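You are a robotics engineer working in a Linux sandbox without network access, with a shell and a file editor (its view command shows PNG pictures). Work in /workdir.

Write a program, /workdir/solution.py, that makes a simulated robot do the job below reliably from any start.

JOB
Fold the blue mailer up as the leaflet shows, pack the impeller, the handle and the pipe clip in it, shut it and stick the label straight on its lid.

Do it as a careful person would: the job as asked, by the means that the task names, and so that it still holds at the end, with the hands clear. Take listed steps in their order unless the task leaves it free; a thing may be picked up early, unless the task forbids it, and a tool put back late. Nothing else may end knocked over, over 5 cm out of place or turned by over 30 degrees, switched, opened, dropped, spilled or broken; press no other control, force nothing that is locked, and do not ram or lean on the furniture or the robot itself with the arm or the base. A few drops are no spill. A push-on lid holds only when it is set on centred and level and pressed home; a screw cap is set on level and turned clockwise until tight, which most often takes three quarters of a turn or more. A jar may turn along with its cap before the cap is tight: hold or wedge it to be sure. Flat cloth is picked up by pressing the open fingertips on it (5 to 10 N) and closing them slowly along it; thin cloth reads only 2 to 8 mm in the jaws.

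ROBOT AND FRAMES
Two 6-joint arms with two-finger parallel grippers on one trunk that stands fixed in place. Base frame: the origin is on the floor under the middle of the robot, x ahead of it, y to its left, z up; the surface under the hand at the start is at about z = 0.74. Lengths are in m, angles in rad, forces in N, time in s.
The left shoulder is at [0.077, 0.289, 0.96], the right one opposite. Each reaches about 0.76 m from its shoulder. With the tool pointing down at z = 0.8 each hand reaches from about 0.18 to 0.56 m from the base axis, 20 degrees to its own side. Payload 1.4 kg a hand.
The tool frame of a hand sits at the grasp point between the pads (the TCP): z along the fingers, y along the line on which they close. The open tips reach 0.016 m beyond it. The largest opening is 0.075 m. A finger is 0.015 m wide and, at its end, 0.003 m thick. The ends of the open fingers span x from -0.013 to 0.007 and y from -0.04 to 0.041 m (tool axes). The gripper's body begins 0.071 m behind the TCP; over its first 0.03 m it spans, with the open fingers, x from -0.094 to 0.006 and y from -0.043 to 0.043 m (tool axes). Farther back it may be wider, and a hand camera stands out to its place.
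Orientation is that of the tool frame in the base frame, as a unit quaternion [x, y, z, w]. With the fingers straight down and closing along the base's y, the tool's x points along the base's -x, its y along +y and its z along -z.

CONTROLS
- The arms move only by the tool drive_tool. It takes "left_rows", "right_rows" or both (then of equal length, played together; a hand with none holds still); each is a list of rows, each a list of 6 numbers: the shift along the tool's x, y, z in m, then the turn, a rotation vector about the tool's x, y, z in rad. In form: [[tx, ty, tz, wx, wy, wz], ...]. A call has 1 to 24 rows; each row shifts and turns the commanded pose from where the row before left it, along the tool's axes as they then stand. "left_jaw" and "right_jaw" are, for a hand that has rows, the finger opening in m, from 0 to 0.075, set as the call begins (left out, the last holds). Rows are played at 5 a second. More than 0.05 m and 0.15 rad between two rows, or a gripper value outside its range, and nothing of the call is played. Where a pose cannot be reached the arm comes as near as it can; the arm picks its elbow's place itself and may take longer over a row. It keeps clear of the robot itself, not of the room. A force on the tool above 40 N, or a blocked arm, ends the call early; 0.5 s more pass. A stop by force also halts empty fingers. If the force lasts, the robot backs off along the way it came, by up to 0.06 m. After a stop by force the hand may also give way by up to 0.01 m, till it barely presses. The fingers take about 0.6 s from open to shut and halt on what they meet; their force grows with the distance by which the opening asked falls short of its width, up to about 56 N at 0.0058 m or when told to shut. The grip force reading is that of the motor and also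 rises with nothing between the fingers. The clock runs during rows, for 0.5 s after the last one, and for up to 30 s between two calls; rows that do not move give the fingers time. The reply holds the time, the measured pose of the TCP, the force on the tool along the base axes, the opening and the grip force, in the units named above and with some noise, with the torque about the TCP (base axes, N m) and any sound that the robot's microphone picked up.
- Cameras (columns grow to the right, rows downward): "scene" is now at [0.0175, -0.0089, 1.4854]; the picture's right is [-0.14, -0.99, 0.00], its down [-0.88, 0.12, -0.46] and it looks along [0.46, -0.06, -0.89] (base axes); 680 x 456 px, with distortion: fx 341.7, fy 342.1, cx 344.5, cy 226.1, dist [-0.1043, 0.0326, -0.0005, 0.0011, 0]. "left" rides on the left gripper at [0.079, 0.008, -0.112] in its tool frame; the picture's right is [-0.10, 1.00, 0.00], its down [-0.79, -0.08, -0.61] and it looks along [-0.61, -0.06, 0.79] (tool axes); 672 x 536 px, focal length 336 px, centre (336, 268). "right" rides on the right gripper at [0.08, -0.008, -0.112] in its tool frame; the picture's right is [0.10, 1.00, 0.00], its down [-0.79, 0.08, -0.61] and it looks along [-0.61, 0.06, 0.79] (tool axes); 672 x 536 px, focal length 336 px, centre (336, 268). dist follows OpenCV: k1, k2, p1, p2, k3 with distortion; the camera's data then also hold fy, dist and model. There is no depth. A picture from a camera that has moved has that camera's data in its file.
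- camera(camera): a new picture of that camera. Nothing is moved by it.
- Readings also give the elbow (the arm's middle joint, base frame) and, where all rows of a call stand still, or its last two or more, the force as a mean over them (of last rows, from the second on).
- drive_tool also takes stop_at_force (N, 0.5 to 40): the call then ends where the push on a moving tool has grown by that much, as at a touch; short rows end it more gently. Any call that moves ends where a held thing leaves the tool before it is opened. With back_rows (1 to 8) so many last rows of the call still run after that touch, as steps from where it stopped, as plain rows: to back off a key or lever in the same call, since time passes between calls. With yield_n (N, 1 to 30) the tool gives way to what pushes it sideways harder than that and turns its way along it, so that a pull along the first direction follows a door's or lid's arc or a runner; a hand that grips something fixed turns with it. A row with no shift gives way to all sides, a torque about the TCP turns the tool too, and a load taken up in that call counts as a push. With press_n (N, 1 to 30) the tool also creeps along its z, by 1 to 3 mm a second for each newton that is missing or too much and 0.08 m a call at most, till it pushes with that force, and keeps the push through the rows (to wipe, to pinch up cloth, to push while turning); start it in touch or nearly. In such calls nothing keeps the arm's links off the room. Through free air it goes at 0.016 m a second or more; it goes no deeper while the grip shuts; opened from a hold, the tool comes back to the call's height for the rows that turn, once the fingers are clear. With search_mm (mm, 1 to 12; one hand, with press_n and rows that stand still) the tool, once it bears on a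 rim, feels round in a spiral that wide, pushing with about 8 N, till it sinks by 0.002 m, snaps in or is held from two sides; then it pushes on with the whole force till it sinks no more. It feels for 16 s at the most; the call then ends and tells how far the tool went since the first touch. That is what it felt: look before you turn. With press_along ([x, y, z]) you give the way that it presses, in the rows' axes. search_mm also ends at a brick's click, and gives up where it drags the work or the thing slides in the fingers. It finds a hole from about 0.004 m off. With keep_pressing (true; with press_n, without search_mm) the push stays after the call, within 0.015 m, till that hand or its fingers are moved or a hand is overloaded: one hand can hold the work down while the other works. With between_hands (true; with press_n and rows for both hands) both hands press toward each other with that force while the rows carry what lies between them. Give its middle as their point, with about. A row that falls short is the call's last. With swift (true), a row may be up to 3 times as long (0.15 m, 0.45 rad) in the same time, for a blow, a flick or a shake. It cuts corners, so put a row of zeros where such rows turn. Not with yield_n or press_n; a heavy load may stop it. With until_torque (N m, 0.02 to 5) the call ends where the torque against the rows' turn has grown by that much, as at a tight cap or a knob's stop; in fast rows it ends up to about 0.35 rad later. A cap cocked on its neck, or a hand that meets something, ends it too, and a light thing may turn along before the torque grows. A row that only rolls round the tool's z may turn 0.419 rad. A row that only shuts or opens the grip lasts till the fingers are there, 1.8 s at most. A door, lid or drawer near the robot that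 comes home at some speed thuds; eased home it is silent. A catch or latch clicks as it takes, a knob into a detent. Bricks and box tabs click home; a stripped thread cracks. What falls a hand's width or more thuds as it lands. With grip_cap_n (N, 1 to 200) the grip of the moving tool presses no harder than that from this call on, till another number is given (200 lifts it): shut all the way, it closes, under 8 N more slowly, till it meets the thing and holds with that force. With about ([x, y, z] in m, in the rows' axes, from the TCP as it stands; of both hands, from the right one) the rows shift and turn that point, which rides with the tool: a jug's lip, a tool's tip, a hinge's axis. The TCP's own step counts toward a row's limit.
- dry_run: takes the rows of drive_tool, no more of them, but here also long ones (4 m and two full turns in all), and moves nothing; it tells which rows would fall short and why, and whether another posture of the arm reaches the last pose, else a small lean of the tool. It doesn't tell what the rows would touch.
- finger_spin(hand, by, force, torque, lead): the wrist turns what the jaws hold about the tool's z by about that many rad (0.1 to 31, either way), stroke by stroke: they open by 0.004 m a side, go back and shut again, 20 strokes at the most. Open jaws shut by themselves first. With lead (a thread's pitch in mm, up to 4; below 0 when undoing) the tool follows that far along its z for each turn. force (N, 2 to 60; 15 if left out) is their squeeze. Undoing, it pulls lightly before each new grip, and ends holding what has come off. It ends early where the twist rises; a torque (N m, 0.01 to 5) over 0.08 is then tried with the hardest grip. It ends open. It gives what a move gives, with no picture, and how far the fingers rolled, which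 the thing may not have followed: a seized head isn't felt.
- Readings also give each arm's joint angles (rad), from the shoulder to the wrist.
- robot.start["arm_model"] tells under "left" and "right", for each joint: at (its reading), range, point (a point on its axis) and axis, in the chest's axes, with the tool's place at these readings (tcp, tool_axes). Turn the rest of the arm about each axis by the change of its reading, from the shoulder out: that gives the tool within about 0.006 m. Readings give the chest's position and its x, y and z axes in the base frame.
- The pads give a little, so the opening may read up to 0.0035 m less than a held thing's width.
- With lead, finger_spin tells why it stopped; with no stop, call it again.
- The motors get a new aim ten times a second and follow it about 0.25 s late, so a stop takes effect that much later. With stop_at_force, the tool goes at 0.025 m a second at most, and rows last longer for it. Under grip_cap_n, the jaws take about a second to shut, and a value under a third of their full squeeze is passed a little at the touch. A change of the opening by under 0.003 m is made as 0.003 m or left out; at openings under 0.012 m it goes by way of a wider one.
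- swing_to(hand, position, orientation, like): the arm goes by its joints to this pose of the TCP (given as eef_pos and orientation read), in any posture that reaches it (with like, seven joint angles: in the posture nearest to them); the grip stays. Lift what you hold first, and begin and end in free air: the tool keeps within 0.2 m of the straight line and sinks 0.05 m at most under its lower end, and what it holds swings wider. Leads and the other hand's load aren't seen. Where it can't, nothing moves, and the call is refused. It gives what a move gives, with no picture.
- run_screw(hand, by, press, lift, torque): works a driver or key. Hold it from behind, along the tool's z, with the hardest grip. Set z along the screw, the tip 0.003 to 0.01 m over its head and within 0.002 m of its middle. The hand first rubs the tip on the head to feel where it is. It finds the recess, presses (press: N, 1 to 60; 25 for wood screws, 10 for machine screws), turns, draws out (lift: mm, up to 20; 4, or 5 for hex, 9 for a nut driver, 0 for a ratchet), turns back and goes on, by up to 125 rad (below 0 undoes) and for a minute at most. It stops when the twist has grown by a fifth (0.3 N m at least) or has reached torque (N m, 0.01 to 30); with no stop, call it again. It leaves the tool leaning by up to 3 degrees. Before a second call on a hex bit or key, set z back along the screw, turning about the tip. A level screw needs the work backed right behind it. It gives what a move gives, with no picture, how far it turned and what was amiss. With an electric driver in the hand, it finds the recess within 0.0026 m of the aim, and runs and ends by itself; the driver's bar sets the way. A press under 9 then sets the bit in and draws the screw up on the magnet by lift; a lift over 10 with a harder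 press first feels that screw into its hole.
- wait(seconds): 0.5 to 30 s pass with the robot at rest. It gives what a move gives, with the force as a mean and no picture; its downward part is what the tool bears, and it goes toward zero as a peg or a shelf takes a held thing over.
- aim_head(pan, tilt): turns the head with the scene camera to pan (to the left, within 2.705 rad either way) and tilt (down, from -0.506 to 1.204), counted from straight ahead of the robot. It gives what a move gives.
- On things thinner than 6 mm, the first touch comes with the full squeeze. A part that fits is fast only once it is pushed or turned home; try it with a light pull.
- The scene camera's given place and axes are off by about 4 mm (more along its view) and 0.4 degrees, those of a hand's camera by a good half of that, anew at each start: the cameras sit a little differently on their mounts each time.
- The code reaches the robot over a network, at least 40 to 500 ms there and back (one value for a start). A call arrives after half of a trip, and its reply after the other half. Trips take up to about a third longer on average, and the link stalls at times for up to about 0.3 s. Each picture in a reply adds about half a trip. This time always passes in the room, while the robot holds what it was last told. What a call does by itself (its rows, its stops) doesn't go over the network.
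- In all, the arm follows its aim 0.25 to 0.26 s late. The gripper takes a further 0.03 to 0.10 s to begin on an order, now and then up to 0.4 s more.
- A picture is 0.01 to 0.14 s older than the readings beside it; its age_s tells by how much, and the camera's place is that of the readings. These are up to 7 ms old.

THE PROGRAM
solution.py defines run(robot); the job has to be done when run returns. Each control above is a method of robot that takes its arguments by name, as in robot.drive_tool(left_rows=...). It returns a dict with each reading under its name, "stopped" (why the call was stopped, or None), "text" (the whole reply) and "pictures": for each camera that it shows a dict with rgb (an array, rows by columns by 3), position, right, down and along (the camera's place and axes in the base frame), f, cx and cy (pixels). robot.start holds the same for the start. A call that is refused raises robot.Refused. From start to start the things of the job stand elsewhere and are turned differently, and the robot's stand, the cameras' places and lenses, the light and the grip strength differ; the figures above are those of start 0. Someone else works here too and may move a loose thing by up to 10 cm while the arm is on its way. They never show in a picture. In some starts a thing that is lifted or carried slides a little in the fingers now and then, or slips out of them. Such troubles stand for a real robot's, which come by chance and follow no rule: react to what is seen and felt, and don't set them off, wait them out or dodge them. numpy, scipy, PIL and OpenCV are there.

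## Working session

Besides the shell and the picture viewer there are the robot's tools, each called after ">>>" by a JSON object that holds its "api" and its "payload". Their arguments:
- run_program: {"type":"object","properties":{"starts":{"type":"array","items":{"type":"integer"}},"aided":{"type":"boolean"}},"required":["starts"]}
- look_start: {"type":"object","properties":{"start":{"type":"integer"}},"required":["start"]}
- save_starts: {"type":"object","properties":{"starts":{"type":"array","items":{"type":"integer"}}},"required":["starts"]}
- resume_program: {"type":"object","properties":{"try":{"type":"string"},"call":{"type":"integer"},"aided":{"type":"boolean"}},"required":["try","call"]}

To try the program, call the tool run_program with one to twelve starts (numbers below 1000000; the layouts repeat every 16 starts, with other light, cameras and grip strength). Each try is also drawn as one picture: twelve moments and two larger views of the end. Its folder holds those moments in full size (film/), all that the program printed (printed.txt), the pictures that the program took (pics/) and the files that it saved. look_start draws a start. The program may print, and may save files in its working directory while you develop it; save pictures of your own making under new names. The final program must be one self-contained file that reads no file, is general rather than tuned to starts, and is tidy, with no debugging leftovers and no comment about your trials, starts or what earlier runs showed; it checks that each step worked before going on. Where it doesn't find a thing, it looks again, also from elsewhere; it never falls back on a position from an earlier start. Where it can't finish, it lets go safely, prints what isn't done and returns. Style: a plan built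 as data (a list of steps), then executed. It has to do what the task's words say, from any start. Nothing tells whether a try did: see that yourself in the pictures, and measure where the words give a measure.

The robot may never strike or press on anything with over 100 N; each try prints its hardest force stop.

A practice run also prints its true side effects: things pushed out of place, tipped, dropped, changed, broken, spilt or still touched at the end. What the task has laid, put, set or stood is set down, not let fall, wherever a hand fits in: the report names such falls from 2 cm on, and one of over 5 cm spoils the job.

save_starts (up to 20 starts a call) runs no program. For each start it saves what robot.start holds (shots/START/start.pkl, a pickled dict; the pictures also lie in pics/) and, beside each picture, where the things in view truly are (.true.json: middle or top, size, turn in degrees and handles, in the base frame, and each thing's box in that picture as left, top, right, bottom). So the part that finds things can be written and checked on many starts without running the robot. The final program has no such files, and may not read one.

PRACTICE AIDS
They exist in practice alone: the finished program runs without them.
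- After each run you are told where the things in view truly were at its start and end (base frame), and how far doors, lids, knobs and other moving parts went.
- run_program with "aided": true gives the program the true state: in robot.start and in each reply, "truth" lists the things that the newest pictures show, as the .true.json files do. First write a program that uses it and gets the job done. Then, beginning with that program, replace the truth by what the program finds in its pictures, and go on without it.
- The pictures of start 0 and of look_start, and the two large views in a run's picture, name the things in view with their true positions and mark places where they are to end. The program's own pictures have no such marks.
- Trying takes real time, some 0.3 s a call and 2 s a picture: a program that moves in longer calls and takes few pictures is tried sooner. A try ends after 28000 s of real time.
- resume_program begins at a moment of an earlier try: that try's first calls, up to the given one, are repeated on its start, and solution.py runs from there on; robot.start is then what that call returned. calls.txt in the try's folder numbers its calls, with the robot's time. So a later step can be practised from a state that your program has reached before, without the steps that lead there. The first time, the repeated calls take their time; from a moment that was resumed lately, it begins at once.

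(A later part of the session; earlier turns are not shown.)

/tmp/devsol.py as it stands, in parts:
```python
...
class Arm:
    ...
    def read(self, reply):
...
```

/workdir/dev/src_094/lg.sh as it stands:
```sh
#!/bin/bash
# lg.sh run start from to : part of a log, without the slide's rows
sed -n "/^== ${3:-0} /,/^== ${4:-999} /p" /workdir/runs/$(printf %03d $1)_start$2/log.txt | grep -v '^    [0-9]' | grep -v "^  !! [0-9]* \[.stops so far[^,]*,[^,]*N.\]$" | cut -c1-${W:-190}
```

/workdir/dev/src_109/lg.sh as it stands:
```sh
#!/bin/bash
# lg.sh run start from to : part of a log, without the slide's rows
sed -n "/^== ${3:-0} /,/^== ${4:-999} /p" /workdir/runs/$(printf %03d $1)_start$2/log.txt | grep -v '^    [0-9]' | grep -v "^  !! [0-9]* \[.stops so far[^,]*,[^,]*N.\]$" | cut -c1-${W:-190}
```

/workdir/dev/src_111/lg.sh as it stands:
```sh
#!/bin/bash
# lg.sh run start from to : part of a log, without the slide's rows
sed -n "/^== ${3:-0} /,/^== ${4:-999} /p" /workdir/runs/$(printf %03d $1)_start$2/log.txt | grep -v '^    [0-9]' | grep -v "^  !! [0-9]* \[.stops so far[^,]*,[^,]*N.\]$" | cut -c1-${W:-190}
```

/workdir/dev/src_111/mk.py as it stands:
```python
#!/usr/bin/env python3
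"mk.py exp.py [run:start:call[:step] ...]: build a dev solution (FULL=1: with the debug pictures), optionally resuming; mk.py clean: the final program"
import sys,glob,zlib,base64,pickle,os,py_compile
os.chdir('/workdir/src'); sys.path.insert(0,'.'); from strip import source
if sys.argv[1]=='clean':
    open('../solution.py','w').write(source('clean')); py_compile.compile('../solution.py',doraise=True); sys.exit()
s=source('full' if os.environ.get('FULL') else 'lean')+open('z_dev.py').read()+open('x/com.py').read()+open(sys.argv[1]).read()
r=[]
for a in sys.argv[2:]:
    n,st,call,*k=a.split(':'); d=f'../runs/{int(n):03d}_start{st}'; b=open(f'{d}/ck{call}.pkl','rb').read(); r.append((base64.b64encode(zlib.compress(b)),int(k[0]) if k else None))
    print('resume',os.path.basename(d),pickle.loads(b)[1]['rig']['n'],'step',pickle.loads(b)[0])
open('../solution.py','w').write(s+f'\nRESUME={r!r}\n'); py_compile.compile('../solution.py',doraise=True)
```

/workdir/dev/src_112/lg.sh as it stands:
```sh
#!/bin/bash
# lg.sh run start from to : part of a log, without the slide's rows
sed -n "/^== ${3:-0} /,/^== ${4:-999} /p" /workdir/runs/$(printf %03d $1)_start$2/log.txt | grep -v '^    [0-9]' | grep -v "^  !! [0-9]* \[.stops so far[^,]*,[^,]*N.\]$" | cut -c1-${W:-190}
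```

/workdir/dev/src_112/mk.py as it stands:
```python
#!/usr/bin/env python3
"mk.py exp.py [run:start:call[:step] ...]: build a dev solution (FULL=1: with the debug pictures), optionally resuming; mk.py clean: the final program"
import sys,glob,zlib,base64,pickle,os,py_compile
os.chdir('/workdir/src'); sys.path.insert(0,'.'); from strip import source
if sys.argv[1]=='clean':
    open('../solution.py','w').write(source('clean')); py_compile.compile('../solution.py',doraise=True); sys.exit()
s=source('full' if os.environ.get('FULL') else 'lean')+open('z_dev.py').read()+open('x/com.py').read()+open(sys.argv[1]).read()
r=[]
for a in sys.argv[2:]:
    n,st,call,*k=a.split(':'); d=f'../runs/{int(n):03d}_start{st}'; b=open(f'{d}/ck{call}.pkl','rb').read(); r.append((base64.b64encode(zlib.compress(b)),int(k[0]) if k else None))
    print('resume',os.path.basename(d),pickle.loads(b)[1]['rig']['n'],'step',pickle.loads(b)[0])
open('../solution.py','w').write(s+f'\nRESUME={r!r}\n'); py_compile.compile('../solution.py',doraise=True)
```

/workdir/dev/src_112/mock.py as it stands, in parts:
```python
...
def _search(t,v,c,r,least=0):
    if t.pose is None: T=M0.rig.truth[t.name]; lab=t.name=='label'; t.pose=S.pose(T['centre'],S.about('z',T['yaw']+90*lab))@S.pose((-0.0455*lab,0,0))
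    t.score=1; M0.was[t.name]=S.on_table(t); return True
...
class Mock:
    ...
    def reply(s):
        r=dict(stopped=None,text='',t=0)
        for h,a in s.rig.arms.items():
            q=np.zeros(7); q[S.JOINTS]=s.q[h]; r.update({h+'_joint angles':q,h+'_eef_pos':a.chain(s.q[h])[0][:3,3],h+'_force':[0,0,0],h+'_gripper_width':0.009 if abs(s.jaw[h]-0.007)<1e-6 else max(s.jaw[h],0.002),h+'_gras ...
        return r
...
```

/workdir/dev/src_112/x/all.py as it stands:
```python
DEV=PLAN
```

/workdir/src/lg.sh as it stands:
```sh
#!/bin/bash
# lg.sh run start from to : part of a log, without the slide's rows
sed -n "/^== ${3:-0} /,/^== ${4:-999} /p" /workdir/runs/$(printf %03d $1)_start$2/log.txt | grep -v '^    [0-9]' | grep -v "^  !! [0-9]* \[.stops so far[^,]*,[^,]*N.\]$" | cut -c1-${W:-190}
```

```bash
cd /workdir/src; ./lg.sh 118 214 54 60 | cut -c1-170
```

```text
== 54 take_label @763 t=1821
back #766 box(374,18,30) e(4,-1,-0) 
pinch 7.5 corner 1 rise 45 30 z [10.  0.  0.] x [  0. -10.  -0.] #767 
lookout True #767 
  label 1.00 [-4.7 -2.  -0.6] [-0.2 -0.4  0.1] #769 
  label 0.97 [-0.8  0.6 -0.8] [ 0.2  0.2 -0.3] #772 
at [19.4 42.2 10.4] meant [19.8 42.  10.5] #776 
shut [20.1 42.6 12.2] L[-211. -381.   86.] yaw-66 t0 z[0.814, 0.837] f[0.413, -0.437, 0.777] #777 r:[-185.2 -334.5   85.9] F[-3  0  0] j0.0/60 
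peel [ 0.9 -2.3  4.4] L[-213. -384.   91.] yaw-66 t0 z[0.814, 0.847] f[0.413, -0.437, 0.777] #778 r:[-190.3 -338.7   94. ] F[-1  5  3] j0.0/59 
peel [ 2.2 -1.8  3.1] L[-214. -385.   99.] yaw-65 t27 z[0.814, 0.863] f[0.413, -0.437, 0.777] #779 r:[-194.4 -341.2  110.8] F[-1  3 -4] j0.0/60 
peel [ 3.2 -1.3  3.9] L[-221. -385.  111.] yaw-63 t41 z[0.815, 0.887] f[0.413, -0.437, 0.777] #780 r:[-199.4 -344.   135. ] F[-1 -1 -2] j0.0/60 
peel [-2.2 -1.1 -4.3] L[-234. -375.  133.] yaw-70 t55 z[0.832, 0.913] f[0.413, -0.437, 0.777] #781 r:[-206.8 -342.2  159.9] F[-3  1 -1] j0.0/59 
  label 0.26 [ 3.7  2.6 -2. ] [ 2.2 -0.1 -4.8] #782 
== 55 lay_label @782 t=1859
  watch (np.float64(0.04102219206296783), np.float64(0.19391854216997323)) (np.float64(0.004035915000886956), np.float32(0.9829774), np.int64(173), 191) #786 box(374,18,2
  watch (np.float64(0.08364821543237153), np.float64(0.03327537008211461)) (np.float64(0.0018703050004995599), np.float32(0.9707475), np.int64(93), 101) #790 
  miss 1.00 [2.6 4.3 1.3] 2.7 [ 0.1 26.5  2.8] L[ 11. -16.  93.] yaw1 t26 z[0.811, 0.855] f[0.413, -0.437, 0.777] #792 
  miss 1.02 [-2.1  2.   1.5] 0.2 [ 0.7 26.   0.4] L[  6. -17.  93.] yaw-1 t26 z[0.811, 0.854] f[0.413, -0.437, 0.777] #796 
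  miss 1.02 [-1.9  1.4  1.5] -0.1 [ 0.8 26.7  0.1] L[  6. -17.  93.] yaw-2 t27 z[0.811, 0.855] f[0.413, -0.437, 0.777] #800 
  miss 1.00 [ 0.4 -0.4  1.6] 0.1 [ 0.7 27.3  0.3] L[  9. -20.  93.] yaw-1 t27 z[0.811, 0.856] f[0.413, -0.437, 0.777] #804 
low #806 
hold #812 l:[25.5  9.3 69.7] F[-1  3 16] j0.0/43 lid=91 tuck=88
out L[  2. -21.  73.] yaw0 t7 z[0.809, 0.816] f[0.413, -0.437, 0.777] #814 r:[-59.1  23.5 115. ] F[ 3  2 -4] j12.0/0 l:[25.2  9.2 69.4] F[-1  3 16] j0.0/43 
== 56 press_label @823 t=1938
  check 0 0 86 89 0.82 #824 
  miss 1.00 [-1.1 -0.9  1.6] -0.3 [-0.6 -2.  -0.3] L[  1. -20.  69.] yaw0 t2 z[0.807, 0.811] f[0.413, -0.437, 0.777] #826 box(374,18,29) e(5,-2,1) 
dab #833 l:[34.8  3.1 83.3] F[-1  0 -3] j37.6/0 
dab #837 l:[ 33.5 -16.6  85.7] F[ 0  0 -2] j37.6/0 
dab #841 l:[ 29.4 -39.2  85.5] F[ 1  0 -3] j37.6/0 
dab #845 l:[ 6.2  0.8 88.4] F[ 0  0 -3] j37.6/0 
dab #849 l:[  2.3 -19.7  86.9] F[ 0  1 -2] j37.6/0 
dab #853 l:[ -1.5 -37.   83.8] F[ 0  0 -3] j37.6/0 
dab #857 l:[-26.9   6.1  83.4] F[-1  0 -2] j37.6/0 
dab #861 l:[-31.7 -17.8  84.2] F[ 1  1 -2] j37.6/0 
dab #865 l:[-29.1 -35.7  84.1] F[ 0  0 -2] j37.6/0 
  miss 1.00 [-1.  -0.6  1.7] -0.3 [-0.6 -1.8 -0.3] L[  2. -21.  69.] yaw0 t2 z[0.807, 0.811] f[0.413, -0.437, 0.777] #868 
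The mailer is folded, packed, shut and labelled.
END 56 870
```

```bash
cd /workdir/src; cat mock.py | cut -c1-240; ./mk.py x/all.py; cp ../solution.py /tmp/devsol.py
```

```text
"kinematic stand-in for the robot: catches exceptions, unreachable poses and keep-clear hits. usage: mock.py start"
import sys,os,pickle,json,glob,io,contextlib
sys.path[:0]=['/workdir','/workdir/dev']; os.chdir('/workdir/dev'); import geo
os.makedirs('/tmp/mock',exist_ok=True); os.chdir('/tmp/mock')
import solution as S, numpy as np
S.MOCK=True
import g2; os.chdir('/tmp/mock')
S.fit_sheet=lambda v,p,o,s:(p,float(v.name=="left" or M0.jaw["right"]>0.005))
def _reloc(t,*a):
    if t.x[:2].any(): return 1
    m=M0.rig.truth['blue mailer']; t.x[:3]=*m['centre'][:2],((m['yaw']+270)%360-180)*S.DEG; return 1
S.Tracker.relocate=_reloc; S.Tracker.agreement=lambda t,v:1
S.Tracker.update=lambda t,v:(np.arange(200),np.ones(200,bool))
def _search(t,v,c,r,least=0):
    if t.pose is None: T=M0.rig.truth[t.name]; lab=t.name=='label'; t.pose=S.pose(T['centre'],S.about('z',T['yaw']+90*lab))@S.pose((-0.0455*lab,0,0))
    t.score=1; M0.was[t.name]=S.on_table(t); return True
S.Thing.search=_search
_sd=S.set_down
def set_down(rig,end):
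    part=rig.parts[rig.last]; part.pose=end@S.inverse(M0.at)@M0.was[part.name]; _sd(rig,end)
S.set_down=set_down
S.Tracker.surprise=lambda t,v:(-1,0,0)
S.Tracker.find=lambda t,v,n,lo,hi:(t.expect(n,t.angle(n),0.5),99)[1]
class Mock:
    class Refused(Exception): pass
    def __init__(s,n):
        s.start=pickle.load(open(f'/workdir/shots/{n}/start.pkl','rb')); t={}
        for f in glob.glob(f'/workdir/shots/{n}/pics/*.true.json'):
            j=json.load(open(f)); t.update({x['name']:x for x in(j if isinstance(j,list) else j['things'])})
        s.start['truth']=list(t.values()); s.said=set()
        s.X={h:S.inverse(S.Arm(h,s.start).chain(S.Arm(h,s.start).q)[0])@S.View(h,s.start['pictures'][h]).told for h in S.HANDS}
    def attach(s,rig):
        s.rig=rig; rig.seed=False; s.q={h:a.q for h,a in rig.arms.items()}; s.jaw={h:a.jaw for h,a in rig.arms.items()}
        cm=S.Arm.commands
        def commands(arm,path,forces,*x):
            q=arm.wanted; out=cm(arm,path,forces,*x); o=rig.arms[S.OTHER[arm.hand]]; B=geo.full(o.hand,o.goal,o.wanted,o.jaw)
            for M,qc in list(zip(path,out))[::2]+[(path[-1],out[-1])]:
                C=geo.full(arm.hand,arm.chain(qc)[0]@S.TIP,qc,arm.jaw); Bc=geo.full(o.hand,o.chain(o.sent)[0]@S.TIP,o.sent,o.jaw)
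                q=arm.solve(M,q); M0=M; M=arm.chain(q+arm.offset)[0]@S.TIP; bent=np.linalg.norm(S.turn_of(M0[:3,:3].T@M[:3,:3]))/S.DEG; A=geo.full(arm.hand,M,q,arm.jaw); l=geo.hand(arm.hand,arm.jaw)[1]; n=len(l)
                fr=rig.mailer.poses; hc=g2.handclear(arm.hand,M,s.jaw[arm.hand] if s.nj is None else s.nj,fr); hc.pop('plate'); hc.pop('table'); hc.update({'L'+k:d.min() for k,d in g2.pd(fr,A[n:]).items()})
                for k,v,lim in(*[(k,v,0.003) for k,v in hc.items()],('cplate',geo.plate(C[:n,:3]).min(),0.010),('clink',(geo.plate(C[n:,:3])-C[n:,3]).min(),0.018),('carm',geo.armarm(C[::2],Bc[::2]),0.015),('plate',geo.plate(A[:n,:3]).min(),
                    if v<lim: s.warn(rig,arm.hand,k,v,M)
            return out
        S.Arm.commands=commands; mv=S.Rig.move
        def move(r,h,*a,**k):
            s.nj=k['jaw']/1000 if k.get('jaw') is not None else None; return mv(r,h,*a,**k)
        S.Rig.move=move
    nj=None; W={}; was={}
    def warn(s,rig,h,k,v,M):
        key=(rig.stage,h,k); p=S.carry(S.inverse(rig.mailer.frame),M[:3,3])*1e3; w=s.W.setdefault(key,[9,None,rig.n,rig.n]); w[3]=rig.n
        if v<w[0]: w[:2]=v,p
    def reply(s):
        r=dict(stopped=None,text='',t=0)
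        for h,a in s.rig.arms.items():
            q=np.zeros(7); q[S.JOINTS]=s.q[h]; r.update({h+'_joint angles':q,h+'_eef_pos':a.chain(s.q[h])[0][:3,3],h+'_force':[0,0,0],h+'_gripper_width':0.009 if abs(s.jaw[h]-0.007)<1e-6 else max(s.jaw[h],0.002),h+'_grasp_force':33})
        return r
    def drive_tool(s,**k):
        for h in S.HANDS:
            if h+'_rows' in k:
                R=np.array(k[h+'_rows']); assert len(R)<=24 and np.linalg.norm(R[:,:3],axis=1).max()<0.05 and np.linalg.norm(R[:,3:],axis=1).max()<0.15
                s.q[h]=s.rig.arms[h].wanted; s.jaw[h]=k.get(h+'_jaw',s.jaw[h])
        if k.get('grip_cap_n')==32: s.jaw['left' if 'left_jaw' in k else 'right']=0.0086
        if k.get('grip_cap_n')==22:
            s.at=s.rig.arms['left'].goal; s.jaw['left']=S.HANDLING[s.rig.last].width/1e3
        r=s.reply()
        if abs(k.get('left_jaw',0)-0.013)<1e-9 or abs(k.get('right_jaw',0)-0.013)<1e-9: r['text']='heard: click, click'
        return r
    def swing_to(s,**k): return s.reply()
    def wait(s,seconds): return s.reply()
    def aim_head(s,pan,tilt): return s.reply()
    def camera(s,camera):
        p=dict(s.start['pictures'][camera]); p['rgb']=p['rgb']*0+120
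        if camera in S.HANDS:
            M=s.rig.arms[camera].chain(s.q[camera])[0]@s.X[camera]; p.update(position=M[:3,3],right=M[:3,0],down=M[:3,1],along=M[:3,2])
        return dict(stopped=None,text='',pictures={camera:p})
o=io.StringIO()
M0=Mock(int(sys.argv[1]))
with contextlib.redirect_stdout(o): S.run(M0)
for l in o.getvalue().split('\n'):
    if l.startswith(('EXC','stroke')) or len(sys.argv)>2: print(l)
    elif l.startswith('=='):
        k=int(l.split()[1]); w=[f"{h[0]}:{n} {v[0]*1e3:.0f}@{v[2]}-{v[3]}({v[1][0]:.0f},{v[1][1]:.0f},{v[1][2]:.0f})" for (st,h,n),v in Mock.W.items() if st==k and(len(sys.argv)<2 or os.environ.get('ALL') or n in('cplate','clink','carm','pl
        if w or os.environ.get('V'): print(l.split(' t=')[0][:50],*w)
```

```bash
cd /workdir/src; python3 - <<'E'
s=open('mock.py').read()
s=s.replace("def _search(t,v,c,r,least=0):\n","def _search(t,v,c,r,least=0):\n    if t.name=='label' and least==0.78: return False\n")
s=s.replace("        r=s.reply()\n        if abs(k","        r=s.reply()\n        if os.environ.get('INJ') and np.random.rand()<0.03: r['stopped']=f\"stopped in row 3 ({np.random.choice(S.HANDS)} hand): the arm was blocked; the commanded pose is now the measured one\"\n        if abs(k")
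open('mock.py','w').write(s)
E
(INJ=1 python3 mock.py 3 v | grep -c "blocked"; INJ=1 python3 mock.py 5 v| grep "EXC\|END\|Not done\|The mailer" | cut -c1-200) & python3 mock.py 15 v | grep "EXC\|END\|Not done\|The mailer"; wait
```

```text
0
The mailer is folded, packed, shut and labelled.
END 56 742
The mailer is folded, packed, shut and labelled.
END 56 650
```

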